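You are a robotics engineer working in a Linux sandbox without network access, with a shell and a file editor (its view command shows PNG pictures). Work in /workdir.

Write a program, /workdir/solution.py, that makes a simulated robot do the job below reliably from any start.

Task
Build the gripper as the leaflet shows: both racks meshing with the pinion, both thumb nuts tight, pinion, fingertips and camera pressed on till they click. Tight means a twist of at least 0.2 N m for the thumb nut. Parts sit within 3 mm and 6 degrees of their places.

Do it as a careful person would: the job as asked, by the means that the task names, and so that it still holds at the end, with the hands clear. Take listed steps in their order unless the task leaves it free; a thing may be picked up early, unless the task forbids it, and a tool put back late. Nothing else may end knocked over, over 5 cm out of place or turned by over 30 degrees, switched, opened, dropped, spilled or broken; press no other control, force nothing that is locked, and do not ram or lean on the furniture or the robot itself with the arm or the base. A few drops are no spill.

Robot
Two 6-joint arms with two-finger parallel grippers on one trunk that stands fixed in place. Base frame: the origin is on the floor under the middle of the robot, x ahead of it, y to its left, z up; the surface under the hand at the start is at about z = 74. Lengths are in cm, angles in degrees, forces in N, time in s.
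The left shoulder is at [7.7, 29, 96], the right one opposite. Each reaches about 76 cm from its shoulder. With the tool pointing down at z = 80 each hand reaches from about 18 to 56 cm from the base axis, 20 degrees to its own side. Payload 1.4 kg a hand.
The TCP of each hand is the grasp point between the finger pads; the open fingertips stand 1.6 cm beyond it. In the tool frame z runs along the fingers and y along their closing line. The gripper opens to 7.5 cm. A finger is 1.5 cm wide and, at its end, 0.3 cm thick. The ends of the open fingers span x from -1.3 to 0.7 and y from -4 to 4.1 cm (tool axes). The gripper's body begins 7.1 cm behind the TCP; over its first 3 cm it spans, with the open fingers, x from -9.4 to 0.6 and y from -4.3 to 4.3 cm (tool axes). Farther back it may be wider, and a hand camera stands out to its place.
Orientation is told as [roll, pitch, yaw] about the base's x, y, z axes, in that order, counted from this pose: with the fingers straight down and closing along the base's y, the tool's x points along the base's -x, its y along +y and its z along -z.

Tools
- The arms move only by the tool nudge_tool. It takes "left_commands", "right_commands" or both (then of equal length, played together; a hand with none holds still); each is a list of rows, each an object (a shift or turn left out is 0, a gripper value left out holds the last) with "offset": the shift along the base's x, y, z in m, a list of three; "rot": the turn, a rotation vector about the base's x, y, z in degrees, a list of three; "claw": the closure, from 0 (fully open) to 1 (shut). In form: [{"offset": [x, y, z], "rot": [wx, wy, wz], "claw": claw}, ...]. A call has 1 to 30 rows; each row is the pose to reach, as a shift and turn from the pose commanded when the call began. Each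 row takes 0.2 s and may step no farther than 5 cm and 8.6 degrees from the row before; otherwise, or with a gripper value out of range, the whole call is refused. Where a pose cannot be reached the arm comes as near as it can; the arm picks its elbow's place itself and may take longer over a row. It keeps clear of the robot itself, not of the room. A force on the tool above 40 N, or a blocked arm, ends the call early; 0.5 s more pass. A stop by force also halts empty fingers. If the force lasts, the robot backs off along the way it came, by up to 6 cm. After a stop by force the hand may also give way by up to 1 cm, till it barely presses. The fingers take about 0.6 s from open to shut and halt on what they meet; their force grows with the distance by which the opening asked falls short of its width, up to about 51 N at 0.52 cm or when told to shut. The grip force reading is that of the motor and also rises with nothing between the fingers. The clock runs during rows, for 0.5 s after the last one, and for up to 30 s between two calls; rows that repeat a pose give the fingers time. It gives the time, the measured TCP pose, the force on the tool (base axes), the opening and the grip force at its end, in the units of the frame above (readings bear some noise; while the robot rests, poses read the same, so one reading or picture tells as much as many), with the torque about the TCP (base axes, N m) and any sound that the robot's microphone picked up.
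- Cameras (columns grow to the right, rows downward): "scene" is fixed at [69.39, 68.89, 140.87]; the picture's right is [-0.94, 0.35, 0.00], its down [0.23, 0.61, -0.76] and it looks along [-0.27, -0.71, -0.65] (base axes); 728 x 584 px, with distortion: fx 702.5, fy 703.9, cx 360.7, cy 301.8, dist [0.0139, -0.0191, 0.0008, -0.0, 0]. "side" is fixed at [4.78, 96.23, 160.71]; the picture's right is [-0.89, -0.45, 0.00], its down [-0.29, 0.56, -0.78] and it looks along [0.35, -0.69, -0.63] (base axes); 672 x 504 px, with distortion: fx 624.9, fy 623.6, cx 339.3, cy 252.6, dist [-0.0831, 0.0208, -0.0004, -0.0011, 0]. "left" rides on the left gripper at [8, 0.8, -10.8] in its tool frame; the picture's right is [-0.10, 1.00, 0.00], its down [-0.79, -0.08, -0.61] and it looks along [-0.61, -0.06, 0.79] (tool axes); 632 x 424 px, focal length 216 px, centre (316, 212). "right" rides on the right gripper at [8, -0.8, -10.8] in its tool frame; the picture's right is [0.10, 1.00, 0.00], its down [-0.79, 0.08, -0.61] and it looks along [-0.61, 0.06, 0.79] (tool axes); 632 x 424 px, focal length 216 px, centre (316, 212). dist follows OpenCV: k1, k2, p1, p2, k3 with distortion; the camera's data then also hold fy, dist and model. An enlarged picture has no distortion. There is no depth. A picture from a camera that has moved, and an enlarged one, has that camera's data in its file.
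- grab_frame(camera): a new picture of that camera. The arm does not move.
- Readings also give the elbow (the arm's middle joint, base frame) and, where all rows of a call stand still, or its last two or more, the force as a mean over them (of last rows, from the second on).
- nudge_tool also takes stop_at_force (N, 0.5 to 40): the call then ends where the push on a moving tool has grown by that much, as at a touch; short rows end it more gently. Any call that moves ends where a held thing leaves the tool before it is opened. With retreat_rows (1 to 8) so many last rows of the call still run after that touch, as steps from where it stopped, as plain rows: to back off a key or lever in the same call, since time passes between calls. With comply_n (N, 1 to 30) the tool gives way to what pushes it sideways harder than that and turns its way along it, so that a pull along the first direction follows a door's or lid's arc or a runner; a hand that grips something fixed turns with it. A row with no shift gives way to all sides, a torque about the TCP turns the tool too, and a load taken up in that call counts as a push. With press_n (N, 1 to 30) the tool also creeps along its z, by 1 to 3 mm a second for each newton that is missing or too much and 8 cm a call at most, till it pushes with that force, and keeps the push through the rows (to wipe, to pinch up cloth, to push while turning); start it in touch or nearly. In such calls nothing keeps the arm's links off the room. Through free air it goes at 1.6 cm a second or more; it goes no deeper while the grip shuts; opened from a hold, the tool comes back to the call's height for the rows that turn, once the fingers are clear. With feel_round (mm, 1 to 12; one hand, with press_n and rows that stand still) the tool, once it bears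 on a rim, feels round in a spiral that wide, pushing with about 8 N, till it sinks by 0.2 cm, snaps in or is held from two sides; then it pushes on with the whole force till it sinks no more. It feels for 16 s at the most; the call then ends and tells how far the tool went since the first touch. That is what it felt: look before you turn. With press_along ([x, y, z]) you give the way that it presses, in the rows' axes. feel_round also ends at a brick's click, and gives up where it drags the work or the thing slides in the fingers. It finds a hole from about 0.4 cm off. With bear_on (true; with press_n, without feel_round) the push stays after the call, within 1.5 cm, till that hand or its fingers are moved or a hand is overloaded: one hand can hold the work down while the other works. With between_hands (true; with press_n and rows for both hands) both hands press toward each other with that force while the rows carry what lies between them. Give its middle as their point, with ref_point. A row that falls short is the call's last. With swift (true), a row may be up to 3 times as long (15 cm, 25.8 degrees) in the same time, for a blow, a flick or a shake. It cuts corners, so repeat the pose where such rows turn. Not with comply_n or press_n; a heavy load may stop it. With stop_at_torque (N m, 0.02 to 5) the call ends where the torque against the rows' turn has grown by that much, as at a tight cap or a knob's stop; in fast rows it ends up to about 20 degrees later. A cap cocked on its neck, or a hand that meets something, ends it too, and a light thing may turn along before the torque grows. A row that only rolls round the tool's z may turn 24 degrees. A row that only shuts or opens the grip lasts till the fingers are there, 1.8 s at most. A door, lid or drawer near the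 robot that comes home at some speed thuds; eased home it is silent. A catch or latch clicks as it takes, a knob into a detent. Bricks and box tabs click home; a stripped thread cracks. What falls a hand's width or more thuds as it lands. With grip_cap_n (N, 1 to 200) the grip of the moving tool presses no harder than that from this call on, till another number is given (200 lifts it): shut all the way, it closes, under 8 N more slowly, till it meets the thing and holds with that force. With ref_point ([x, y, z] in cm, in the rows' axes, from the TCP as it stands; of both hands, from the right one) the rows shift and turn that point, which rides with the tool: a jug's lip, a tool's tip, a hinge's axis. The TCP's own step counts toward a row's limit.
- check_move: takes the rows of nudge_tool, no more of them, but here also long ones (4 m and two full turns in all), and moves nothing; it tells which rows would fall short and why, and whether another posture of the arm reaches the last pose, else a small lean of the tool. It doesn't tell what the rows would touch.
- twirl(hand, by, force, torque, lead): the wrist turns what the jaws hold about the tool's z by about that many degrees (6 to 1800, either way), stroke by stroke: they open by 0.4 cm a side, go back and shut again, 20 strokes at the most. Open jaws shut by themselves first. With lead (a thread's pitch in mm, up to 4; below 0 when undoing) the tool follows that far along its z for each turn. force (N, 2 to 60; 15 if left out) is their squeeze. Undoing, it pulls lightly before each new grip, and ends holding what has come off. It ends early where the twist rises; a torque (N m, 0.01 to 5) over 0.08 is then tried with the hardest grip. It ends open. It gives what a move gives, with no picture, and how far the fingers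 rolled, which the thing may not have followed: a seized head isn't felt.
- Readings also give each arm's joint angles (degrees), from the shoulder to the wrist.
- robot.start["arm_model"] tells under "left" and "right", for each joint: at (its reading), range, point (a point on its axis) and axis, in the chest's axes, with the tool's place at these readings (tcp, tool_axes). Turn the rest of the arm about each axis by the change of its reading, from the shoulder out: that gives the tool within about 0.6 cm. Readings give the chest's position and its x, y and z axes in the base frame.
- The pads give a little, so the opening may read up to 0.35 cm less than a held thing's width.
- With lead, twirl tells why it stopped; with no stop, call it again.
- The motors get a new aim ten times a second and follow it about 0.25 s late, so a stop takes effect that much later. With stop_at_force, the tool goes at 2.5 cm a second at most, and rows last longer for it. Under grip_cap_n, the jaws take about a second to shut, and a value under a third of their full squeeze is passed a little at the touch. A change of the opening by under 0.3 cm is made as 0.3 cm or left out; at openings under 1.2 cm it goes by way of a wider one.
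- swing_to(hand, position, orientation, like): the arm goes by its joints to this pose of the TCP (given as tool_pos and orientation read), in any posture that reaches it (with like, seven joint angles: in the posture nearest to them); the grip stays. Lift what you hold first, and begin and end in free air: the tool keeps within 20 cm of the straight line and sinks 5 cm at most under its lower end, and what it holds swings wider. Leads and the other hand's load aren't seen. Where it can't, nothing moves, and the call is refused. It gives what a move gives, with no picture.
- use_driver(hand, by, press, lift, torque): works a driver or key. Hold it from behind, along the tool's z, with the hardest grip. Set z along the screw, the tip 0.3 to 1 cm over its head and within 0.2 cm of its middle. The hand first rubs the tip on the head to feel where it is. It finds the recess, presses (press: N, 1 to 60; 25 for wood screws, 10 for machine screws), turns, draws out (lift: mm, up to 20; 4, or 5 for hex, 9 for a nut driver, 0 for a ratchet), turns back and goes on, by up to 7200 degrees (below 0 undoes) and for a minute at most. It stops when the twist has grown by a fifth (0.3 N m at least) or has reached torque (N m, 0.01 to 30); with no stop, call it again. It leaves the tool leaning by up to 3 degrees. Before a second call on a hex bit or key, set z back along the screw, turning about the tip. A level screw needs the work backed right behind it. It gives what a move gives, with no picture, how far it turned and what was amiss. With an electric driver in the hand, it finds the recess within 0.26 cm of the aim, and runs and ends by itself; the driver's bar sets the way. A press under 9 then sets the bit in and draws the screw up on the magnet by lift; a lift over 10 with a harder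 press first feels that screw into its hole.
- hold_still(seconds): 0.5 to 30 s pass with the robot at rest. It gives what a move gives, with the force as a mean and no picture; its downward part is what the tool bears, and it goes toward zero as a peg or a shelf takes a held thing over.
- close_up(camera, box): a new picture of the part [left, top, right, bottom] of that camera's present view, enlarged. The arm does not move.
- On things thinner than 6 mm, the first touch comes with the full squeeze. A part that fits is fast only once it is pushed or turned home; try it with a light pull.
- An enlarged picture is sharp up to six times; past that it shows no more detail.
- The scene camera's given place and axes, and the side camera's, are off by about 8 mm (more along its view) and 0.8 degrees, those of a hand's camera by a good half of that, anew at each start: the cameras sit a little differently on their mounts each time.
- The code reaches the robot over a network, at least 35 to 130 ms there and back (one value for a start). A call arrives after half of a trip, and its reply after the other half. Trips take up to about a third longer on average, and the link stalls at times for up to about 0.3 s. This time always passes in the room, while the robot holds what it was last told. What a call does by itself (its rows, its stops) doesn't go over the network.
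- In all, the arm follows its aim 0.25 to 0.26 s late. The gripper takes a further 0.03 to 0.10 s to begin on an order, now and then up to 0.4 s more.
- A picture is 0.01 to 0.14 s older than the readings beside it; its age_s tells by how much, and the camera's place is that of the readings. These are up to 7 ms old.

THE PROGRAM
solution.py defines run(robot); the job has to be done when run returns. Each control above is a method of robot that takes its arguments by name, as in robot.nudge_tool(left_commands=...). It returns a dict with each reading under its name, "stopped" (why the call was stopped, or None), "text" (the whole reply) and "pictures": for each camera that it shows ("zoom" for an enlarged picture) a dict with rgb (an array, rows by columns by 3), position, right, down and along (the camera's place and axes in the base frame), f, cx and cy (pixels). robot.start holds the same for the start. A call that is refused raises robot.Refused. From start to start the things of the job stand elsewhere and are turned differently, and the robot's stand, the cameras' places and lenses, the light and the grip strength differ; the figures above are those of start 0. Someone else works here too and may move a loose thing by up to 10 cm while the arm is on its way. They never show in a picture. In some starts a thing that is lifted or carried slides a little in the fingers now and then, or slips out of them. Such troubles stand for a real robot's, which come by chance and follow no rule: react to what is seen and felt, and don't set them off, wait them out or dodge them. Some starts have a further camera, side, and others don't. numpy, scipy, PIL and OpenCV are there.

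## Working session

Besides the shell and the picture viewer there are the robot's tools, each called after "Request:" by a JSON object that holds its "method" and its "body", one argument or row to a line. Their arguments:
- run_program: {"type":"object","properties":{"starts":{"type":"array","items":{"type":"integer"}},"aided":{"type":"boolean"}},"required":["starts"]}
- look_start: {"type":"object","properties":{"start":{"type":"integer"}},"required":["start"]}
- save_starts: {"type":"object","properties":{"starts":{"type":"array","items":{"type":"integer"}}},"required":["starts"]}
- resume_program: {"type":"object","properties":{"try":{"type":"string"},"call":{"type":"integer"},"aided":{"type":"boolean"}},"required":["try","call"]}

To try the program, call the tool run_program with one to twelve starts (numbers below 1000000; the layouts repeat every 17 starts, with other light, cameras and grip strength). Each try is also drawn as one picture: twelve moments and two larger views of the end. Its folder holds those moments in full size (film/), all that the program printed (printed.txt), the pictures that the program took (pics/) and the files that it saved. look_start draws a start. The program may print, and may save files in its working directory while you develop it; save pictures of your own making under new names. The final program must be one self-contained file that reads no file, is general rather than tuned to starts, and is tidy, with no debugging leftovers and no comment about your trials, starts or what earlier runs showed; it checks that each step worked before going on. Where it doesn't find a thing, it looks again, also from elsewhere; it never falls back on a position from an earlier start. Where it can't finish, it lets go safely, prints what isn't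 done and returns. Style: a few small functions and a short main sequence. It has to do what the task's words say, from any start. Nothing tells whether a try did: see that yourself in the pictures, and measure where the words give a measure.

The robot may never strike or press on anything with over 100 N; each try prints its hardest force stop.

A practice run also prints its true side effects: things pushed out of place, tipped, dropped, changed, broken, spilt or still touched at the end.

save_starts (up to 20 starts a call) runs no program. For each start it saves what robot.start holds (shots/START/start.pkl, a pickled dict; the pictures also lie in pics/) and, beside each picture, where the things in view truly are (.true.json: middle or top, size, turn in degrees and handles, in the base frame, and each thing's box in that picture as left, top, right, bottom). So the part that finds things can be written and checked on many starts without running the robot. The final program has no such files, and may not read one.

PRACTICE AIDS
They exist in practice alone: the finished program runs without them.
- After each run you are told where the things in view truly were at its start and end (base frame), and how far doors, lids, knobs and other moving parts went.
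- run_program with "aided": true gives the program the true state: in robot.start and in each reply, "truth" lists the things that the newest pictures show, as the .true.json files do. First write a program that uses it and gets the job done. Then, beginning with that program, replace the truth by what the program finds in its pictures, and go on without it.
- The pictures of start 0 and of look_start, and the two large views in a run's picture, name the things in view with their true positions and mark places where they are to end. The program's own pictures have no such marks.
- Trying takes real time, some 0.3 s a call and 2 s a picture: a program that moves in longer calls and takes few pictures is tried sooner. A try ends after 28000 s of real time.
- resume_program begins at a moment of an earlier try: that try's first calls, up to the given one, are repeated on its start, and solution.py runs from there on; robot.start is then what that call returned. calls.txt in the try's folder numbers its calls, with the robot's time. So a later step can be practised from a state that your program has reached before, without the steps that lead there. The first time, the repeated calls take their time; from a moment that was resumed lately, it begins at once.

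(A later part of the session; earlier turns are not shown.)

```bash
cd /workdir && cat src/c_arm.py src/d_world.py
```

```text
# ---------------------------------------------------------------- the arms

JOINTS = [0, 1, 3, 4, 5, 6]
DOWN = spin(180, Y)
FRICTION = np.array([0.3, 1.2, 0.7, 0.6, 0.72, 0.65]) * DEG
LEAST_STEP = np.array([0.25, 0.65, 0.35, 0.45, 0.22, 0.3]) * DEG
KICK, KICK_YIELD = np.array([0.5, 2.8, 1.2, 1.05, 0.7, 0.7]) * DEG, np.array([0.35, 0.5, 0.35, 0.4, 0.33, 0.33])
STIFFNESS = np.array([80, 80, 80, 40, 10, 10]) * 100.0
LOWEST = np.array([-90, -90, 20, -90, 15, -180]) * DEG
OPEN = 7.5


def tool_pose(at, yaw=0, lean=0):
    """Fingers down at this point; the hand then leans toward its camera's side by `lean` degrees."""
    return pose(at) @ spin(yaw) @ spin(-lean, Y) @ DOWN


class Arm:
    """One arm with its hand and camera. Joint angles are the motors' readings; poses are true ones."""

    def __init__(self, robot, side):
        self.robot, self.side = robot, side
        model, chest = robot.start["arm_model"][side], np.round(robot.start["chest position"], 1)
        self.home, self.limits = np.radians(model["at"])[JOINTS], np.radians(model["range"])[JOINTS]
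        self.pivots, self.axes = np.array(model["point"])[JOINTS] + chest, unit(np.array(model["axis"])[JOINTS])
        self.home_tool = pose(model["tcp"] + chest, Rotation.from_matrix(np.array(model["tool_axes"]).T).as_matrix())
        self.bias, self.sounds, self.held, self.adrift = np.zeros(6), "", None, False
        self.read(robot.start)
        self.lens = Picture(robot.start["pictures"][side])
        self.mount = inv(self.chain(self.q)[0]) @ self.lens.camera
        self.aim, self.opening = self.chain(self.q)[0], OPEN

    def chain(self, q):
        """The tool's pose, its Jacobian and the joints' places for these angles of the links."""
        T, axes, pivots = np.eye(4), [], []
        for axis, pivot, angle in zip(self.axes, self.pivots, q - self.home):
            axes.append(T[:3, :3] @ axis)
            pivots.append(apply(T, pivot))
            R = cv2.Rodrigues(axis * angle)[0]
            T = T @ pose(pivot - R @ pivot, R)
        T = T @ self.home_tool
        return T, np.c_[np.cross(axes, T[:3, 3] - pivots), axes].T, np.array(pivots)

    def tool(self, q=None):
        return self.chain((self.q if q is None else q) + self.bias)[0]

    def jacobian(self, q=None):
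        return self.chain((self.q if q is None else q) + self.bias)[1]

    def angles(self, T):
        """Joint angles for a stack of tool poses, in closed form; nan where the arm is too short."""
        (a0, n, _, _, a4, a5), (p0, p1, p2, p3, p4, p5) = self.axes, self.pivots
        wrist0 = p4 + a4 * ((p5 - p4) @ a4)
        R = T[..., :3, :3] @ self.home_tool[:3, :3].T
        wrist = R @ (wrist0 - self.home_tool[:3, 3]) + T[..., :3, 3]
        d0 = angle_about(a0, wrist0 - p0, wrist - p0)
        roll_axis = turned(a0, -d0, R @ a5)
        yaw_axis = unit(np.cross(n, roll_axis)) * np.sign(np.cross(n, a5) @ a4)
        pitch = angle_about(n, a4, yaw_axis)
        d4 = angle_about(a4, a5, turned(n, -pitch, roll_axis))
        d5 = -angle_about(a5, a4, (turned(a0, d0, yaw_axis)[..., None, :] @ R)[..., 0, :])
        reach = p0 + turned(a0, -d0, wrist - p0) - turned(n, pitch, wrist0 - p3) - p1
        upper, fore = p2 - p1, p3 - p2
        cosine = ((reach ** 2).sum(-1) - upper @ upper - fore @ fore) / 2 / np.sqrt((upper @ upper) * (fore @ fore))
        d2 = np.arccos(np.where(np.abs(cosine) < 1, cosine, np.nan)) - angle_about(n, upper, fore)
        d1 = angle_about(n, upper + turned(n, d2, fore), reach)
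        q = self.home + np.stack([d0, d1, d2, pitch - d1 - d2, d4, d5], -1) - self.bias
        return (q + np.pi) % (2 * np.pi) - np.pi

    def room(self, q):
        """The least angle that the joints have left before their ends, in degrees."""
        low = np.maximum(self.limits[:, 0], LOWEST)
        return np.nan_to_num(np.minimum(q - low, self.limits[:, 1] - q).min(-1) / DEG, nan=-99)

    def solve(self, T):
        q = self.angles(T)
        if self.room(q) < -3:
            raise Trouble(f"the {self.side} arm cannot reach")
        F, J, _ = self.chain(q + self.bias)
        return (q + np.linalg.solve(J, error(F, T))).clip(*(self.limits + [0.3 * DEG, -0.3 * DEG]).T)

    def lifted(self, q, height):
        """A posture near q with the tool at least this high, as far as the arm's length allows."""
        goal, weights = self.tool(q), np.array([1, 1, 3, 6, 6, 6])
        if goal[2, 3] > height - 0.1:
            return q
        goal[2, 3] = height
        for _ in range(6):
            T, J, _ = self.chain(q + self.bias)
            q = q + np.linalg.lstsq(np.vstack([J * weights[:, None], 6 * np.eye(6)]),
                                    np.r_[error(T, goal) * weights, np.zeros(6)], rcond=None)[0]
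            q = q.clip(np.maximum(self.limits[:, 0] + DEG, LOWEST), self.limits[:, 1] - DEG)
        return q

    def read(self, reply):
        """Takes the readings over; the tool's pose makes the coarsely given joint angles finer."""
        q = np.radians(reply[self.side + "_joint angles"])[JOINTS]
        turn = Rotation.from_euler("xyz", reply[self.side + "_orientation"], degrees=True).as_matrix()
        self.reading = pose(reply[self.side + "_tool_pos"], turn) @ DOWN
        F, J, _ = self.chain(q)
        weights = np.array([0.1, 0.1, 0.1, 1, 1, 1])
        self.q = q + np.linalg.lstsq(np.vstack([J * weights[:, None], np.eye(6)]),
                                     np.r_[error(F, self.reading) * weights, np.zeros(6)], rcond=None)[0]
        self.gap, self.reply = reply[self.side + "_finger_gap"], reply
        self.sounds += str(reply.get("heard", ""))

    def rows(self, path, pace=1.0):
        """The motors' aims along a path of joint angles, with as many in between as the step limits ask."""
        aims, last = [], self.aim
        for q in path:
            step = error(last, self.chain(q)[0])
            n = int(max(np.linalg.norm(step[:3]) / 4.5, np.linalg.norm(step[3:]) / (8 * DEG)) / pace) + 1
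            aims += [pose(last[:3, 3] + step[:3] * k / n, pose(turn=step[3:] * k / n)[:3, :3] @ last[:3, :3])
                     for k in range(1, n + 1)]
            last = aims[-1]
        return aims

    def commands(self, aims):
        steps = [error(self.aim, aim) for aim in aims]
        return {self.side + "_commands": [dict(offset=(s[:3] / 100).tolist(), rot=(s[3:] / DEG).tolist(),
                                               claw=float(np.clip(1 - self.opening / OPEN, 0, 1))) for s in steps]}

    def play(self, path, pace=1.0, **options):
        aims = self.rows(path, pace)
        for k in range(0, len(aims), 30):
            reply = self.robot.nudge_tool(**self.commands(aims[k:k + 30]), **options)
            self.aim = aims[k:k + 30][-1]
            self.read(reply)
            if reply["stopped"] or "out of reach" in reply["text"]:
                self.aim = self.reading
                if "now the measured one" not in reply["text"]:
                    self.anchor()
                raise Trouble(f"the {self.side} arm was stopped: {reply['stopped'] or 'out of reach'}")

    def rest(self):
        """Takes the strain off the joints."""
        self.play([self.q])

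    def anchor(self):
        """Makes the motors' aim known again, in free air."""
        angles = Rotation.from_matrix((self.reading @ DOWN)[:3, :3]).as_euler("xyz", degrees=True)
        self.aim = self.reading
        try:
            self.read(self.robot.swing_to(hand=self.side, position=self.aim[:3, 3].tolist(), orientation=angles.tolist()))
            self.adrift = False
        except self.robot.Refused:
            self.adrift = True

    def open_to(self, gap, **options):
        self.opening = min(gap, OPEN)
        self.play([self.q] * 2, **options)

    def follow(self, path, pace=1.0, **options):
        """Goes along a path of joint angles, leading each joint by the lag that its friction causes."""
        path = np.array([self.q, *path])
        moves = np.diff(path, axis=0)
        total = np.abs(moves).sum(0)
        lead = FRICTION * np.clip(moves / (np.abs(moves).max(0) * 0.15 + 1e-9), -1, 1) * np.clip(total / (0.3 * DEG), 0, 1)
        self.play([path[0] + lead[0], *(path[1:] + lead), path[-1] + lead[-1], path[-1]], pace, **options)

    def round_about(self, start, point, degrees, step, sink=0.0):
        """The joints' path that turns the hand from pose `start` about the upright line through a point."""
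        return [self.solve(pose(point - sink * s * Z) @ spin(degrees * s) @ pose(-point) @ start)
                for s in np.linspace(0, 1, int(abs(degrees) / step) + 2)]

    def line(self, T, step=1.5):
        """Moves the tool straight to T."""
        start = self.tool()
        way = error(start, T)
        n = int(max(np.linalg.norm(way[:3]) / step, np.linalg.norm(way[3:]) / (6 * DEG))) + 1
        self.follow([self.solve(pose(start[:3, 3] + way[:3] * k / n, pose(turn=way[3:] * k / n)[:3, :3] @ start[:3, :3]))
                     for k in range(1, n + 1)])

    def rise(self, height):
        """Lifts the tool straight up, as far as the arm's length allows."""
        self.follow([self.lifted(self.q, self.tool()[2, 3] + up) for up in np.linspace(0, height, int(height / 1.2) + 2)[1:]])

    def settle(self, T, tolerance=(0.15, 0.15, 0.12)):
        """Works off what friction has left of the way to T, with the outer joints alone as it gets less."""
        for tries in range(5):
            miss = error(self.tool(), T)
            if np.all(np.abs(miss[:3]) < tolerance) and np.linalg.norm(miss[3:]) < 1.5 * DEG:
                return
            weights = np.array([1, 1, 1, 8, 8, 8])
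            J, free = self.jacobian() * weights[:, None], np.ones(6, bool)
            while free.any():
                step = np.zeros(6)
                step[free] = np.linalg.lstsq(J[:, free], miss * weights, rcond=None)[0]
                share = np.where(free, np.abs(step) / LEAST_STEP, 9)
                if share.min() > 0.75:
                    break
                free[share.argmin()] = False
            step = np.sign(step) * np.maximum(np.abs(step), LEAST_STEP) * free
            self.play([self.q + step + np.sign(step) * FRICTION] * 3 + [self.q + step])

    def pulse(self, step):
        """Turns joints by less than their friction lets them follow, with one short kick."""
        kick = np.sign(step) * (KICK + np.abs(step) / KICK_YIELD)
        self.play([self.q + np.where(np.abs(step) > 0.03 * DEG, kick, 0), self.q + step])

    def miss(self, part, target, lever):
        """The joints' step that brings the held part to the target, by the shoulder (joint 1) and the wrist.

        Also gives how far beside it and how tilted the part would end by the shoulder's share alone;
        its turn about the upright counts with this lever.
        """
        at = self.tool() @ part
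        J = self.jacobian()
        J[:3] += np.cross(J[3:].T, at[:3, 3] - self.tool()[:3, 3]).T
        rows, joints = ([0, 1, 2, 5], [1, 3, 4, 5]) if lever else ([0, 1, 2], [1, 3, 4])
        step, way = np.zeros(6), error(at, target)
        if not lever:
            way[3:] = np.cross(at[:3, 2], target[:3, 2])
        step[joints] = np.linalg.solve(J[np.ix_(rows, joints)], way[rows])
        way -= J[:, 1] * step[1]
        return step, max(np.hypot(*way[:2]), abs(way[5]) * lever), np.hypot(*way[3:5])

    def trim(self, part, target, lever):
        """Sets the wrist so that the shoulder alone will bring the held part to the target."""
        for tries in range(10):
            step, beside, _ = self.miss(part, target, lever)
            if beside < 0.03 + 0.004 * tries:
                break
            step[1] = 0
            self.pulse(step.clip(-0.8 * DEG, 0.8 * DEG))
        return tries

    def dip(self, depth):
        """Lowers the tool (or raises it) with the shoulder alone, so that the other joints stay stuck."""
        step = np.eye(6)[1] * -depth / self.jacobian()[2, 1]
        lead = np.sign(step) * FRICTION * 1.15
        self.play([self.q + lead + step * s for s in (0, 0.4, 0.7, 1, 1)] + [self.q + step])

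    def load(self, q, point, force):
        """By how much the motors have to lead the joints to push straight down on a point with this force."""
        T, J, _ = self.chain(q + self.bias)
        lead = -force * (J[2] + np.cross(J[3:].T, point - T[:3, 3])[:, 2]) / STIFFNESS
        return lead + FRICTION * np.clip(lead / FRICTION, -1, 1) * [0, 1, 0.5, 0, 0, 0]

    def press(self, point, force):
        lead = self.load(self.q, point, force)
        with suppress(Trouble):
            self.play([self.q + lead * s for s in (0.2, 0.4, 0.6, 0.8, 1, 1, 1)])
        log("press", force, self.reply[self.side + "_wrist_force"], self.sounds)
        self.rest()

    def look(self, points=None, margin=0.5):
        """A picture of the hand camera: the whole view, or enlarged round these points."""
        self.lens.camera = self.tool() @ self.mount
        if points is None:
            data = self.robot.grab_frame(camera=self.side)["pictures"][self.side]
        else:
            uv, size = self.lens.pixels(points), self.lens.size
            depth = max(apply(inv(self.lens.camera), points)[:, 2].mean(), 5)
            half = size / 2 * np.clip(((np.ptp(uv, axis=0) + 2 * margin * self.lens.f / depth) / size).max(), 1 / 6, 0.99)
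            middle = ((uv.min(0) + uv.max(0)) / 2).clip(half, size - half)
            box = np.r_[middle - half, middle + half].round().astype(int).tolist()
            data = self.robot.close_up(camera=self.side, box=box)["pictures"]["zoom"]
        picture = Picture(data, self.lens.camera)
        picture.blockers = [(jaws_shape(self.gap), self.tool(), 0.04)]
        return picture

    def find_mount(self):
        """Finds from its view of the open fingers how the camera sits on the hand."""
        picture = self.look(apply(self.tool(), np.array([[0, -5.5, 1.5], [0, 5.5, 1.5], [0, -5.5, -3.5], [0, 5.5, -3.5]])), 1)
        picture.blockers, jaws = [], [(jaws_shape(self.gap), np.eye(4))]
        T = picture.slide(jaws, self.tool(), 1.3)[0]
        T, score = fit([picture], jaws, T, [0.5] * 3 + [0.007] * 3, 16, prior=self.tool())
        if score > 0.5:
            self.mount = inv(T) @ picture.camera
        return score > 0.5
# ---------------------------------------------------------------- what stands on the table

CELL = 0.5
GRID = np.stack(np.meshgrid(np.arange(0, 100, CELL), np.arange(-80, 80, CELL), [TABLE], indexing="ij"), -1)[:, :, 0]


@cache
def hand_points(gap):
    """Points on the hand, its camera and its wrist in the tool frame, and the room that each needs."""
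    points = []
    for z in (1.55, 1.0, 0.4, -0.3, -1.2, -2.2, -3.2, -4.3, -5.6, -7.1):
        back = np.interp(z, (-5.6, -4.3, -1.2, 1.55), (-9.4, -4.33, -2.57, -0.6))
        thick = np.interp(z, (-5.6, -4.3, -1.2, 1.55), (2.6, 2.0, 0.76, 0.28))
        for x, k in product(np.linspace(back, 0.66, int((0.66 - back) / (0.75 - 0.1 * z)) + 2), (1, -1)):
            points += [(x, k * (gap / 2 + t), z) for t in (0, thick)]
    points += product(np.linspace(-9.4, 0.6, 8), np.linspace(-4.6, 4.6, 7), (-7.1,))
    points += [(-4.4 + x, y, z) for z in range(-9, -25, -2) for x, y in ring(3.1 if z > -16 else 4.8, 12)]
    down, along = np.array([-0.79, 0, -0.61]), np.array([-0.61, 0, 0.79])
    points += [[8, y, -10.8] + a * down + b * along for y, a, b in product((-2, -0.7, 0.7, 2), (-1.2, 0, 1.2), (0, -2.3))]
    points += [(x, 0, -12) for x in range(1, 8)]
    points = np.array(points)
    return points, np.clip(0.07 * (1.55 - points[:, 2]), 0, 0.6)


def off_board(points):
    """How far these points are from the board that carries the arms."""
    outside = np.stack([points[..., 0] - 14.3, np.abs(points[..., 2] - 87.5) - 2.5])
    return np.linalg.norm(outside.clip(0), axis=0) + outside.max(0).clip(max=0)


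def leeway(arm, q, points):
    """How far these points of the hand keep from where the robot, going by its motors, would stop the arm."""
    return off_board(apply(arm.chain(q)[0], points)).min() - 2.7


def bulk(arm, q):
    """Points that stand for the hand and the arm, each with how thick it is there."""
    T, _, joints = arm.chain(q + arm.bias)
    hand, limbs = apply(T, hand_points(arm.gap)[0][::4]), np.linspace(joints[1:3], joints[2:4], 7).reshape(-1, 3)
    return np.vstack([hand, limbs]), np.r_[np.full(len(hand), 0.5), np.full(len(limbs), 4.5)]


def apart(one, other):
    return (cdist(one[0], other[0]) - one[1][:, None] - other[1]).min()


class Thing:
    """A part or a stand with its pose; a held part has its pose in the tool frame, and the width that is held."""

    def __init__(self, name, T, shape=None, width=None):
        self.name, self.T, self.shape, self.width = name, T, shape or SHAPES[name], width

    @property
    def middle(self):
        return apply(self.T, self.shape.middle)

    @property
    def top(self):
        return apply(self.T, self.shape.vertices)[:, 2].max()


class Table:
    """The loose parts, the body with the parts built in so far, and whatever else is in the way."""

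    def __init__(self, arms):
        self.arms, self.loose, self.stands = arms, [], []
        self.lost, self.trying, self.shunned = None, None, []  # a lost part's last place; (arm, tool pose) tried and failed
        self.body, self.built, self.helper = None, [("body", np.eye(4))], None
        self.mat, self.heights = np.ones(GRID.shape[:2], np.uint8), np.zeros(GRID.shape[:2])

    def things(self, but=None):
        built = [Thing(name, self.body @ at) for name, at in self.built] if self.body is not None else []
        return [thing for thing in self.loose + self.stands + built if thing is not but]

    def add(self, thing):
        thing.T = raised(thing.T, max(TABLE - apply(thing.T, thing.shape.vertices)[:, 2].min(), 0))
        self.loose.append(thing)
        if thing.name in STANDS and thing.T[2, 2] > 0.9 and thing.T[2, 3] > TABLE + 0.7:
            self.stands.append(Thing("stand", thing.T, STANDS[thing.name][1]))

    def blockers(self, point, but=None):
        """The things that may hide something near the point."""
        return [(thing.shape, thing.T, 0.1) for thing in self.things(but)
                if np.linalg.norm(thing.middle - point) < 16 and thing not in self.stands]

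    def assembly(self):
        return [(SHAPES[name], at) for name, at in self.built]

    def seat(self):
        """Where the next part of the leaflet goes, in the base frame."""
        name, parent, at = STEPS[len(self.built) - 1]
        if name == "rack":
            at = at @ pose(PITCH_RADIUS * rotvec(self.built[2][1])[2] * X)
        return self.body @ self.built[parent][1] @ at

    def mate(self):
        """Which of the built-in parts the next one has to suit."""
        name, parent, _ = STEPS[len(self.built) - 1]
        return 2 if name == "rack" else parent

    def cell(self, points):
        index = np.round((points[..., :2] - GRID[0, 0, :2]) / CELL).astype(int).clip(0, np.array(self.mat.shape) - 1)
        return index[..., 0], index[..., 1]

    def votes(self, pictures, things=()):
        """For each cell, the share of the pictures that show neither the mat there nor one of these things."""
        seen, taken = 0.05, 0.0
        for picture in pictures:
            known = picture.silhouette([*picture.blockers, *((thing.shape, thing.T) for thing in things)])
            clear = 1 - cv2.dilate(known, np.ones((9, 9)))
            weight = (np.linalg.norm(GRID - picture.camera[:3, 3], axis=-1) / 35).clip(1) ** -4
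            seen += weight * picture.on_grid(clear, GRID + 0.8 * Z)
            taken += weight * picture.on_grid(clear & cv2.dilate(1 - picture.mat(), np.ones((3, 3))), GRID + 0.8 * Z)
        return taken / seen, seen > 0.1

    def chart(self, pictures):
        """Maps the mat; what stands beyond it, like the leaflet, is taken to rise steeply from its edge."""
        share, seen = self.votes(pictures)
        near, sure = (cv2.morphologyEx(((share > least) | ~seen).astype(np.uint8), cv2.MORPH_OPEN, np.ones((21, 21)))
                      for least in (0.25, 0.5))
        self.mat = 1 - cv2.dilate(near, np.ones((5, 5)))
        self.heights = (2.5 * CELL * cv2.distanceTransform(sure, cv2.DIST_L2, 3)).clip(0, 25) * (GRID[..., 0] > 48)

    def clearance(self, points, room, things):
        """How much more than the room they need the points keep from the table and from these things."""
        least = (points[:, 2] - room - TABLE - self.heights[self.cell(points)]).min() + 0.1
        for thing in things:
            near = np.linalg.norm(points - thing.middle, axis=1) < thing.shape.radius + 3
            if near.any():
                least = min(least, (thing.shape.distance(apply(inv(thing.T), points[near])) - room[near]).min())
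        return least

    def other(self, arm):
        return self.arms[arm is self.arms[0]]

    def route(self, arm, T):
        """The joints' path to pose T, in an arc just high enough to clear everything; and its room to spare."""
        points, room = hand_points(max(arm.gap, arm.opening))
        if arm.held:
            load = apply(arm.held.T, arm.held.shape.cloud())
            points, room = np.vstack([points, load]), np.r_[room, np.zeros(len(load))]
        things, goal, other, ways = self.things(), arm.solve(T), bulk(self.other(arm), self.other(arm).q), []

        def spare(q):
            return np.array([self.clearance(apply(arm.tool(q), points), room, things) - 2.2,
                             leeway(arm, q, points) - 1.5, apart(bulk(arm, q), other) - 4.5])
        first, last = ((spare(q) - 0.3).clip(max=0) for q in (arm.q, goal))
        excused = first, np.minimum(first, last) * [0, 1, 1], last
        for height in min(arm.tool()[2, 3], T[2, 3]) + np.array([0, 2, 4, 7, 10, 14, 18, 22]):
            corners = [arm.q, arm.lifted(arm.q, height), arm.lifted(goal, height), goal]
            path = [(a + (b - a) * s, less) for a, b, less in zip(corners, corners[1:], excused) if np.any(a != b)
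                    for s in np.linspace(0, 1, int((np.abs(b - a) * [1.5, 1.5, 1, 1, 1, 0.6]).max() / (4.5 * DEG)) + 2)[1:]]
            ways.append(([q for q, _ in path] or [goal], min(((spare(q) - less).min() for q, less in path), default=1)))
            if ways[-1][1] > 0:
                break
        return max(ways, key=lambda way: way[1])

    def travel(self, arm, T):
        path, spare = self.route(arm, T)
        log("travel", arm.side, spare) if spare <= 0 else None
        arm.follow(path)
        if arm.adrift:
            arm.anchor()

    def make_way(self, worker=None):
        """Sends every arm but the worker to its own side, clear of the work."""
        order, self.helper = sorted(self.arms, key=lambda arm: arm is not self.helper), None
        for arm in order:
            side = 1 if arm.side == "left" else -1
            away = tool_pose([20, side * 54, TABLE + 24], side * 60, 10)
            if arm is not worker and np.linalg.norm(arm.tool()[:3, 3] - away[:3, 3]) > 8:
                self.travel(arm, away)
```

```bash
cd /workdir && cat src/e_find.py
```

```text
# ---------------------------------------------------------------- finding things

LAID_OUT = dict(tip=spin(90, Y), camera=spin(90, X))
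OVERVIEWS = dict(left=[(29, 22, -12), (44, 22, 12), (44, 46, 12), (29, 46, -12)],
                 right=[(29, -2, -12), (44, -2, 12), (44, -26, 12), (29, -26, -12)])


def measure(arm, shapes, T, spread, slide=0.0, blockers=()):
    """Looks closely at a group of shapes that should be near pose T; gives its pose and a score."""
    picture = arm.look(np.vstack([apply(T @ at, shape.vertices) for shape, at in shapes]), 0.5 + slide)
    start = picture.slide(shapes, T, slide, blockers, level_=True)[0] if slide else T
    return fit([picture], shapes, start, spread, 12 if spread[0] < 1 else 24, blockers, axes=np.eye(4))


def calibration_views(table, arm, point, count):
    """Arm postures, as unlike each other as can be, from which the camera sees the point well."""
    random, found, (points, room) = np.random.default_rng(0), [], hand_points(OPEN)
    for _ in range(2500):
        at = [*point[:2], TABLE] + random.uniform([-22, -18, 14], [6, 18, 22])
        T = tool_pose(at, random.uniform(-130, 130), random.uniform(-25, 35))
        seen = apply(inv(T @ arm.mount), point)
        if abs(seen[0]) < 0.6 * seen[2] and -0.55 * seen[2] < seen[1] < -0.05 * seen[2] and np.linalg.norm(seen) < 38:
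            q = arm.angles(T)
            if arm.room(q) > 10 and 45 * DEG < q[2] < 130 * DEG and leeway(arm, q, points) > 3 and table.clearance(apply(T, points), room, []) > 7:
                found.append(q)
    chosen = sorted(found, key=lambda q: np.abs(q - arm.q).sum())[:1]
    while 0 < len(chosen) < count:
        chosen.append(max(found, key=lambda q: np.linalg.norm((chosen - q) * [2, 2, 2, 1.5, 1.5, 0.7], axis=1).min()))
    return chosen[:1] + sorted(chosen[1:], key=lambda q: q[5])


def adjust(arms, sightings, mark):
    """Fits the joints' offsets and the mark's place to sightings: (arm, angles, the mark's pose in the camera)."""
    def placed(x):
        return pose([*x[12:14], 0]) @ mark @ spin(x[14])

    def misfit(x):
        bias, place = dict(zip(arms, x[:12].reshape(2, 6))), placed(x)
        misses = [change(place, arm.chain(q + bias[arm])[0] @ arm.mount @ seen) / np.repeat([0.12, 0.3 * DEG], 3)
                  for arm, q, seen in sightings]
        return np.concatenate([*misses, x[:12] / (2 * DEG), x[12:] / 10])
    x = least_squares(misfit, np.r_[arms[0].bias, arms[1].bias, 0, 0, 0], loss="soft_l1", x_scale="jac").x
    arms[0].bias, arms[1].bias = x[:6], x[6:12]
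    return placed(x)


def calibrate(table, cover):
    """Finds each arm's joint offsets by looking at the cover plate from several postures."""
    sightings = []
    for arm in table.arms[::-1]:
        table.make_way(arm)
        seen = 0
        for q in calibration_views(table, arm, cover.middle, 8):
            table.travel(arm, arm.tool(q))
            T, score = measure(arm, alone("cover"), cover.T, [2, 2, 2, 0.06, 0.06, 0.1], 4 if seen < 3 else 1.5)
            log("calibrate", arm.side, score, error(cover.T, T))
            if score > 0.5:
                seen += 1
                sightings.append((arm, arm.q, inv(arm.lens.camera) @ T))
                cover.T = adjust(table.arms, sightings, cover.T)
        if seen < 3:
            raise Trouble(f"the {arm.side} hand's camera does not make out the cover plate")


def spot_cover(pictures):
    """The cover plate, as the best match among the orange patches that have the mat round them."""
    found = []
    for picture in pictures:
        against_red, against_blue = picture.hues()
        orange = ((against_red < -0.35) & (against_blue > 0.1)).astype(np.uint8)
        for outline in cv2.findContours(orange, cv2.RETR_EXTERNAL, cv2.CHAIN_APPROX_SIMPLE)[0]:
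            flat = picture.on_plane(outline[:, 0], TABLE + 2)[:, :2].astype(np.float32)
            if 50 < cv2.contourArea(flat) < 130:
                found += recognise(picture, np.array([*cv2.minAreaRect(flat)[0], TABLE]), ["cover"], [], loose=1.5)[:1]
    if not found:
        raise Trouble("the cover plate is not to be seen")
    return max(found, key=lambda guess: guess[0])[1]


def same_way(name, A, B, within=0.2):
    """Whether a part looks about the same in these two orientations."""
    return np.abs(A[:3, :3] @ twins(name)[:, :3, :3] - B[:3, :3]).max((1, 2)).min() < within


@cache
def sides(name):
    """The orientations in which a part can rest on the table, the upright one first."""
    shape, found = SHAPES[name], [np.eye(4)]
    centre = np.average([solid.mean(0) for solid in shape.solids], 0, [ConvexHull(solid).volume for solid in shape.solids])
    planes = ConvexHull(shape.vertices).equations
    for down, offset in zip(planes[:, :3], planes[:, 3]):
        foot = centre - down * (centre @ down + offset)
        others = planes[planes[:, :3] @ down < 0.999]
        stable = (others[:, :3] @ foot + others[:, 3]).max() < -0.02
        known = any((twins(name)[:, :3, :3] @ -side[2, :3] @ down).max() > 0.97 for side in found)
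        if stable and not known and not (name in ("spacer", "bearing") and down[2] > 0.9):
            found.append(pose(turn=Rotation.align_vectors([-Z], [down])[0].as_matrix()))
    return found


@cache
def orientations(name, fallen):
    found = []
    for side, yaw in product(sides(name) if fallen else [LAID_OUT.get(name, np.eye(4))], range(0, 360, 15)):
        if not any(same_way(name, spin(yaw) @ side, other, 0.1) for other in found):
            found.append(spin(yaw) @ side)
    return found


def recognise(picture, point, names, blockers, fallen=False, loose=0.4):
    """Tries these parts on what stands out from the mat near the point; gives (evidence, thing), the best first."""
    scale = 4 if picture.f > 400 else 2
    standing = cv2.resize(1 - 2 * picture.mat().astype(np.float32), picture.size // scale, interpolation=cv2.INTER_AREA)
    standing *= 1 - picture.silhouette([*picture.blockers, *blockers], scale)
    rough, found = [], []
    for name in names:
        ways = [(R, *STANDS[name]) for R in orientations(name, False) if name in STANDS]
        ways += [(R, 0) for R in orientations(name, fallen) if fallen or not ways]
        for R, height, *stand in ways:
            shapes = [SHAPES[name], *stand]
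            rough.append((*picture.cut_out(shapes, raised(laid(name, R, point[:2]), height), standing, 3), name, shapes))
    rough.sort(key=lambda guess: -guess[1])
    for k, (T, match, name, shapes) in enumerate(rough):
        if match > 0.5 * rough[0][1] and sum(guess[2] == name for guess in rough[:k]) < (14 if name == "tip" else 6) * (1 + 2 * fallen):
            middle, tilt = apply(T, shapes[0].middle), 0.1 if fallen else 0.05 * loose
            starts = [pose(middle) @ spin(turn) @ pose(-middle) @ T for turn in ((-5, 0, 5) if shapes[0].radius > 3 else (0,))]
            T = max((picture.slide(alone(name), start, 1.2, blockers, True) for start in starts), key=lambda slid: slid[1])[0]
            T, score = fit([picture], alone(name), T, [0.5, 0.5, loose, tilt, tilt, 0.2], 12, blockers, axes=np.eye(4))
            if score > 0.3:
                match = max(picture.cut_out(shapes, T, standing, 0)[1], 0)
                found.append((picture.evidence(shapes[0], T, blockers) * match, Thing(name, T)))
    return sorted(found, key=lambda guess: -guess[0])


def viewpoint(table, point, used):
    """An arm and a pose for a close look at the point, from another side than along the used rays."""
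    options, (points, room) = [], hand_points(OPEN)
    views = list(product(range(-150, 151, 25), (28, 40, 52), (12, 25), (28, 35, 44)))
    rays = np.array([apply(spin(yaw) @ spin(-tilt, Y), -Z) for yaw, tilt, _, _ in views])
    tools = np.array([tool_pose(point - ray * distance, yaw, tilt - off) @ pose([-8, 0, 10.8])
                      for ray, (yaw, tilt, off, distance) in zip(rays, views)])
    for arm in table.arms:
        q = arm.angles(tools)
        cost = [distance / 12 + abs(tilt - 40) / 30 for _, tilt, _, distance in views] + 0.3 * np.abs(q - arm.q).sum(1)
        cost += sum(6 * (rays @ ray - 0.4).clip(0) for ray in used)
        usable = (arm.room(q) > 6) & (q[:, 2] < 135 * DEG) & (tools[:, 2, 3] > TABLE + 12)
        options += [(cost[k], arm, tools[k], rays[k]) for k in np.flatnonzero(usable)]
    for _, arm, T, ray in sorted(options, key=lambda option: option[0]):
        sight = point - ray * np.arange(3, 20.0)[:, None]
        if (leeway(arm, arm.angles(T), points) > 2 and table.clearance(apply(T, points), room, table.things()) > 3
                and table.clearance(sight, np.zeros(len(sight)), table.things()) > 0.7 and off_board(sight).min() > 1.3):
            return arm, T, ray
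    return None, None, None


def identify(table, point, size, names, fallen=False):
    """Looks at what stands near the point, from further sides while in doubt; gives the part or None."""
    rays, tally = [], []
    for look in range(3):
        arm, T, ray = viewpoint(table, point, rays)
        if arm is None:
            break
        rays.append(ray)
        table.make_way(arm)
        table.travel(arm, T)
        picture = arm.look(point + size * np.array([X, -X, Y, -Y, 0.8 * Z]), 1.5)
        found = recognise(picture, point, names, table.blockers(point), fallen)
        log("identify", point.round(1), size, [(thing.name, round(float(evidence), 1)) for evidence, thing in found[:2]])
        found = [(evidence, thing) for evidence, thing in found if evidence > 1.15 * thing.shape.radius
                 and all(other.shape.distance(apply(inv(other.T), thing.middle)) > 0.3 for other in table.loose)]
        if not found:
            if look:
                break
            continue
        point, counted = found[0][1].middle, []
        for evidence, thing in found:
            if np.linalg.norm(thing.middle - point) < 1.5:
                entry = next((e for e in tally if e[1].name == thing.name and same_way(thing.name, e[1].T, thing.T)), None)
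                if entry is None:
                    tally.append(entry := [0, thing])
                if not any(entry is other for other in counted):
                    entry[:] = entry[0] + evidence, thing
                    counted.append(entry)
        tally.sort(key=lambda entry: -entry[0])
        if tally[0][0] - (tally[1][0] if tally[1:] else 0) > 1.5:
            break
    return tally[0][1] if tally else None


def unknown_spots(table, pictures, least):
    """Where on the mat at least this share of the pictures shows something unknown: the middles and sizes."""
    share = table.votes(pictures, table.things())[0] * table.mat * (GRID[..., 0] < 73) * (np.abs(GRID[..., 1]) < 68)
    count, labels = cv2.connectedComponents((share > least).astype(np.uint8))
    spots = []
    for patch in (GRID[labels == k] + 0.8 * Z for k in range(1, count)):
        patch = patch[np.linalg.norm(patch - patch[(cdist(patch, patch) < 4).sum(1).argmax()], axis=1) < 8.5]
        if len(patch) > 2:
            spots.append((patch.mean(0), np.linalg.norm(patch - patch.mean(0), axis=1).max() + 1.5))
    return spots


def missing(table):
    wanted = Counter(["body"] * (table.body is None) + [step[0] for step in STEPS[len(table.built) - 1:]])
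    return list(wanted - Counter(thing.name for thing in table.loose))


def explore(table, pictures, near=None):
    """Identifies the unknown spots of these pictures, until no part is missing or no spot is left.

    With `near`, the spots closest to that point come first, and a part may lie on any side.
    """
    tried, here, shares, fallen = [], pictures[-1].camera[:3, 3], [0.68, 0.45, 0.28], near is not None

    def turn(spot):
        return np.linalg.norm(spot[0] - near) if fallen else np.linalg.norm((spot[0] - here) * [0.5, 1, 0]) + 2 * spot[0][1]
    while missing(table) and shares and len(tried) < (8 if fallen else 40):
        spots = [(point, size) for point, size in unknown_spots(table, pictures, shares[0])
                 if all(np.linalg.norm(point - other) > 1.5 for other in tried)]
        if not spots:
            shares.pop(0)
            continue
        here, size = min(spots, key=turn)
        thing = identify(table, here, min(size, 9), missing(table) if fallen else list(SHAPES), fallen)
        if thing is None or np.linalg.norm(thing.middle - here) < 1.5 + thing.shape.radius / 2:
            tried.append(here)
        if thing:
            table.add(thing)


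def overview(table):
    """Whole pictures of the table from above, each with the arm and its joint angles."""
    views = []
    for arm in table.arms:
        table.make_way(arm)
        for x, y, lean in OVERVIEWS[arm.side]:
            table.travel(arm, tool_pose([x, y, TABLE + 20], 0, lean))
            views.append((arm, arm.q, arm.look()))
    return views


def survey(table):
    """Calibrates the arms and finds all parts."""
    if not all(arm.find_mount() or arm.find_mount() for arm in table.arms):
        raise Trouble("a hand's camera does not make out the fingers")
    views = overview(table)
    pictures = [picture for _, _, picture in views]
    table.chart(pictures)
    cover = spot_cover(pictures)
    cover.T = raised(level(cover.T), TABLE + STANDS["cover"][0] - cover.T[2, 3])
    calibrate(table, cover)
    table.add(cover)
    for arm, q, picture in views:
        picture.camera, picture.blockers = arm.tool(q) @ arm.mount, [(jaws_shape(OPEN), arm.tool(q), 0.04)]
    table.chart(pictures)
    explore(table, pictures)


def search(table, afresh):
    """Looks for the missing parts: from two sides round the place where one got lost, then all over the table."""
    near, pictures, rays = np.array([38, 0, TABLE]) if table.lost is None else np.r_[table.lost[:2], TABLE + 1], [], []
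    for _ in range(2 if missing(table) and not afresh else 0):
        arm, T, ray = viewpoint(table, near, rays)
        if arm:
            table.make_way(arm)
            table.travel(arm, T)
            pictures.append(arm.look())
            rays.append(ray)
    if pictures:
        explore(table, pictures, near)
    if missing(table):
        explore(table, [picture for _, _, picture in overview(table)], near)


# ---------------------------------------------------------------- watching the work

# How far a built-in part may shift and turn in its seat.
PLAY = dict(servo=[0.04, 0.04, 0.01, 0.003, 0.003, 0.01], pinion=[0.04, 0.04, 0.01, 0.003, 0.003, 0.06],
            rack=[0.15, 0.03, 0.01, 0.005, 0.002, 0.005], finger=[0.1, 0.05, 0.01, 0.006, 0.006, 0.03],
            nut=[0.01, 0.01, 0.15, 0.002, 0.002, 0.001])


def holding(arm):
    return arm.held is not None and -0.5 < arm.gap - arm.held.width < 0.3


def carried(arm):
    return [(arm.held.shape, arm.tool() @ arm.held.T, 0.08)] if arm.held else []


def check_hold(arm, others=(), blockers=()):
    """Measures how the held part sits in the fingers, where it may have slid; other pictures tell its depth."""
    held, shapes, tool = arm.held, alone(arm.held.name), arm.tool()
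    if not holding(arm):
        raise Trouble(f"the {held.name} is not in the hand")
    pictures = [arm.look(apply(tool @ held.T, held.shape.vertices), 0.8), *others]
    ray = unit((tool @ held.T - pictures[0].camera)[:3, 3])

    def best(starts, spread):
        return max((fit(pictures, shapes, start, spread, 12, blockers, axes=tool) for start in starts), key=lambda found: found[1])
    T, score = best([pose(ray * depth) @ tool @ held.T for depth in (0, -0.22, 0.22)[:1 + 2 * len(others)]], [0.15] * 3 + [0.03] * 3)
    first = score  # dev
    if score < 0.5:
        slid = best([pictures[0].slide(shapes, tool @ pose(Z) @ spin(turn, Y) @ pose(-Z) @ held.T, 1.3, blockers)[0]
                     for turn in (0, -8, 8, -16, 16, -28, 28)], [0.3, 0.15, 0.3, 0.03, 0.1, 0.03])
        T, score = slid if slid[1] > score + 0.06 else (T, score)
    log("held", len(others), first, score, error(held.T, inv(tool) @ T), "gap", arm.gap - held.width)
    if score < 0.3:
        raise Trouble(f"the {held.name} sits askew in the hand")
    held.T = inv(tool) @ T


def refit(table, pictures, k, spread=None, blockers=()):
    """Fits the k-th built-in part alone; gives its pose on the body, and a score."""
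    name, at = table.built[k]
    others = [(shape, table.body @ T, 0.0) for i, (shape, T) in enumerate(table.assembly()) if i != k]
    T, score = fit(pictures, alone(name), table.body @ at, spread or PLAY[name], 12 if spread else 8, [*others, *blockers])
    log("refit", name, len(pictures), score, change(table.body @ at, T))
    return (inv(table.body) @ T if score > 0.35 else at), score


def find_body(table, arm, slide=0.0):
    """Measures where the assembly stands; gives the picture."""
    shapes, T, blockers = table.assembly(), table.body, carried(arm)
    picture = arm.look(np.vstack([apply(T @ at, shape.vertices) for shape, at in shapes]), 0.5 + slide)

    def fitted(T):
        return fit([picture], shapes, T, [0.5, 0.5, 0.25, 0.009, 0.009, 0.06], 16, blockers, raised(level(T), TABLE - T[2, 3]))
    T, score = fitted(picture.slide(shapes, T, slide, blockers, level_=True)[0] if slide else T)
    log("body", score, error(table.body, T))
    if score < 0.4:
        picture = arm.look()
        slid = [picture.slide(shapes, table.body @ spin(yaw), 12, blockers, level_=True) for yaw in range(0, 360, 6)]
        T, score = max((fitted(T) for T, _ in sorted(slid, key=lambda guess: -guess[1])[:8]), key=lambda guess: guess[1])
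        log("body again", score, error(table.body, T))
        table.body = T if score > 0.4 else table.body
        raise Trouble("the body is not where it was")
    table.body = T
    return picture


@cache
def side_views():
    """Tool poses that look at the origin from low down, in rows of the same direction, and their distances."""
    ways = list(product((0, -30, 30), (8, 24), (26, 33, 41)))
    tools = [[tool_pose(apply(spin(yaw) @ spin(-tilt, Y), distance * Z), yaw + pan, tilt - off) @ pose([-8, 0, 10.8])
              for pan, off, distance in ways] for yaw, tilt in product(range(0, 360, 15), (50, 60, 70))]
    return np.array(tools), np.array(ways)[:, 2]


def post_helper(table, arm, height):
    """Brings the other hand to where it best sees the depth of the held part, this high over its seat."""
    helper, held, T = table.other(arm), arm.held, raised(table.seat(), height)
    tool, middle, (points, room) = T @ inv(held.T), apply(T, held.shape.middle), hand_points(OPEN)
    ray, lens, mate = unit(middle - (tool @ arm.mount)[:3, 3]), helper.lens, table.mate()
    blockers = [(jaws_shape(held.width), tool, 0.05), (held.shape, T, -0.03)] + [b[:2] + (-0.03,) for b in table.blockers(middle)]
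    tools = pose(middle) @ side_views()[0]
    q = helper.angles(tools)
    cost = np.where((helper.room(q) > 5) & (q[..., 2] < 140 * DEG), 2 * np.log(side_views()[1]) + 0.1 * np.abs(q - helper.q).sum(-1), np.inf)
    for k in np.flatnonzero(np.isfinite(cost).any(1)):
        lens.camera = tools[k, 0] @ helper.mount
        seen, uv, normals = lens.edges(held.shape, T, blockers, 2)
        cost[k] -= np.log(1 + (((lens.pixels(seen + ray) - uv) * normals).sum(1) ** 2).sum())
        cost[k] -= 0.5 * np.log(5 + len(lens.edges(SHAPES[table.built[mate][0]], table.body @ table.built[mate][1], blockers, 2)[0]))
    worker = [bulk(arm, arm.q), bulk(arm, arm.solve(raised(tool, -height)))]
    for index in zip(*np.unravel_index(np.argsort(cost, None)[:np.isfinite(cost).sum()], cost.shape)):
        if (leeway(helper, q[index], points) > 2 and min(apart(bulk(helper, q[index]), other) for other in worker) > 6
                and table.clearance(apply(tools[index], points), room, table.things()) > 2.5 and table.route(helper, tools[index])[1] > 0):
            log("helper", index[0] // 3 * 15, (50, 60, 70)[index[0] % 3], index[1], cost[index], cost.min())
            table.helper = helper
            return table.travel(helper, tools[index])
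    log("helper none")


def side_picture(table, arm):
    """The helper's picture of the work as a list, with its camera placed by the assembly; empty if that fails."""
    if table.helper is None:
        return []
    shapes, blockers = table.assembly(), carried(arm)
    placed = [(shape, table.body @ at, 0) for shape, at in shapes] + blockers
    picture = table.helper.look(np.vstack([apply(T, shape.vertices) for shape, T, _ in placed]), 0.8)
    picture.blockers += [(jaws_shape(arm.gap), arm.tool(), 0.1)] + [(thing.shape, thing.T, 0.2) for thing in table.loose
                                                                    if np.linalg.norm(thing.middle - table.body[:3, 3]) < 20]
    T, score = fit([picture], shapes, picture.slide(shapes, table.body, 1.0, blockers)[0], [0.3] * 3 + [0.01] * 3, 12, blockers)
    log("side", score, error(table.body, T))
    picture.camera = table.body @ inv(T) @ picture.camera
    return [picture] if score > 0.4 else []


def sight(table, arm, slide=0.0):
    """Measures the assembly, the held part and the part that it has to suit; gives how far it is off its seat."""
    pictures = [find_body(table, arm, slide), *side_picture(table, arm)]
    check_hold(arm, pictures[1:], [(shape, table.body @ at, 0.0) for shape, at in table.assembly()])
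    k = table.mate()
    if table.built[k][0] in PLAY:
        table.built[k] = table.built[k][0], refit(table, pictures, k, None, carried(arm))[0]
    return error(table.seat(), arm.tool() @ arm.held.T)
```

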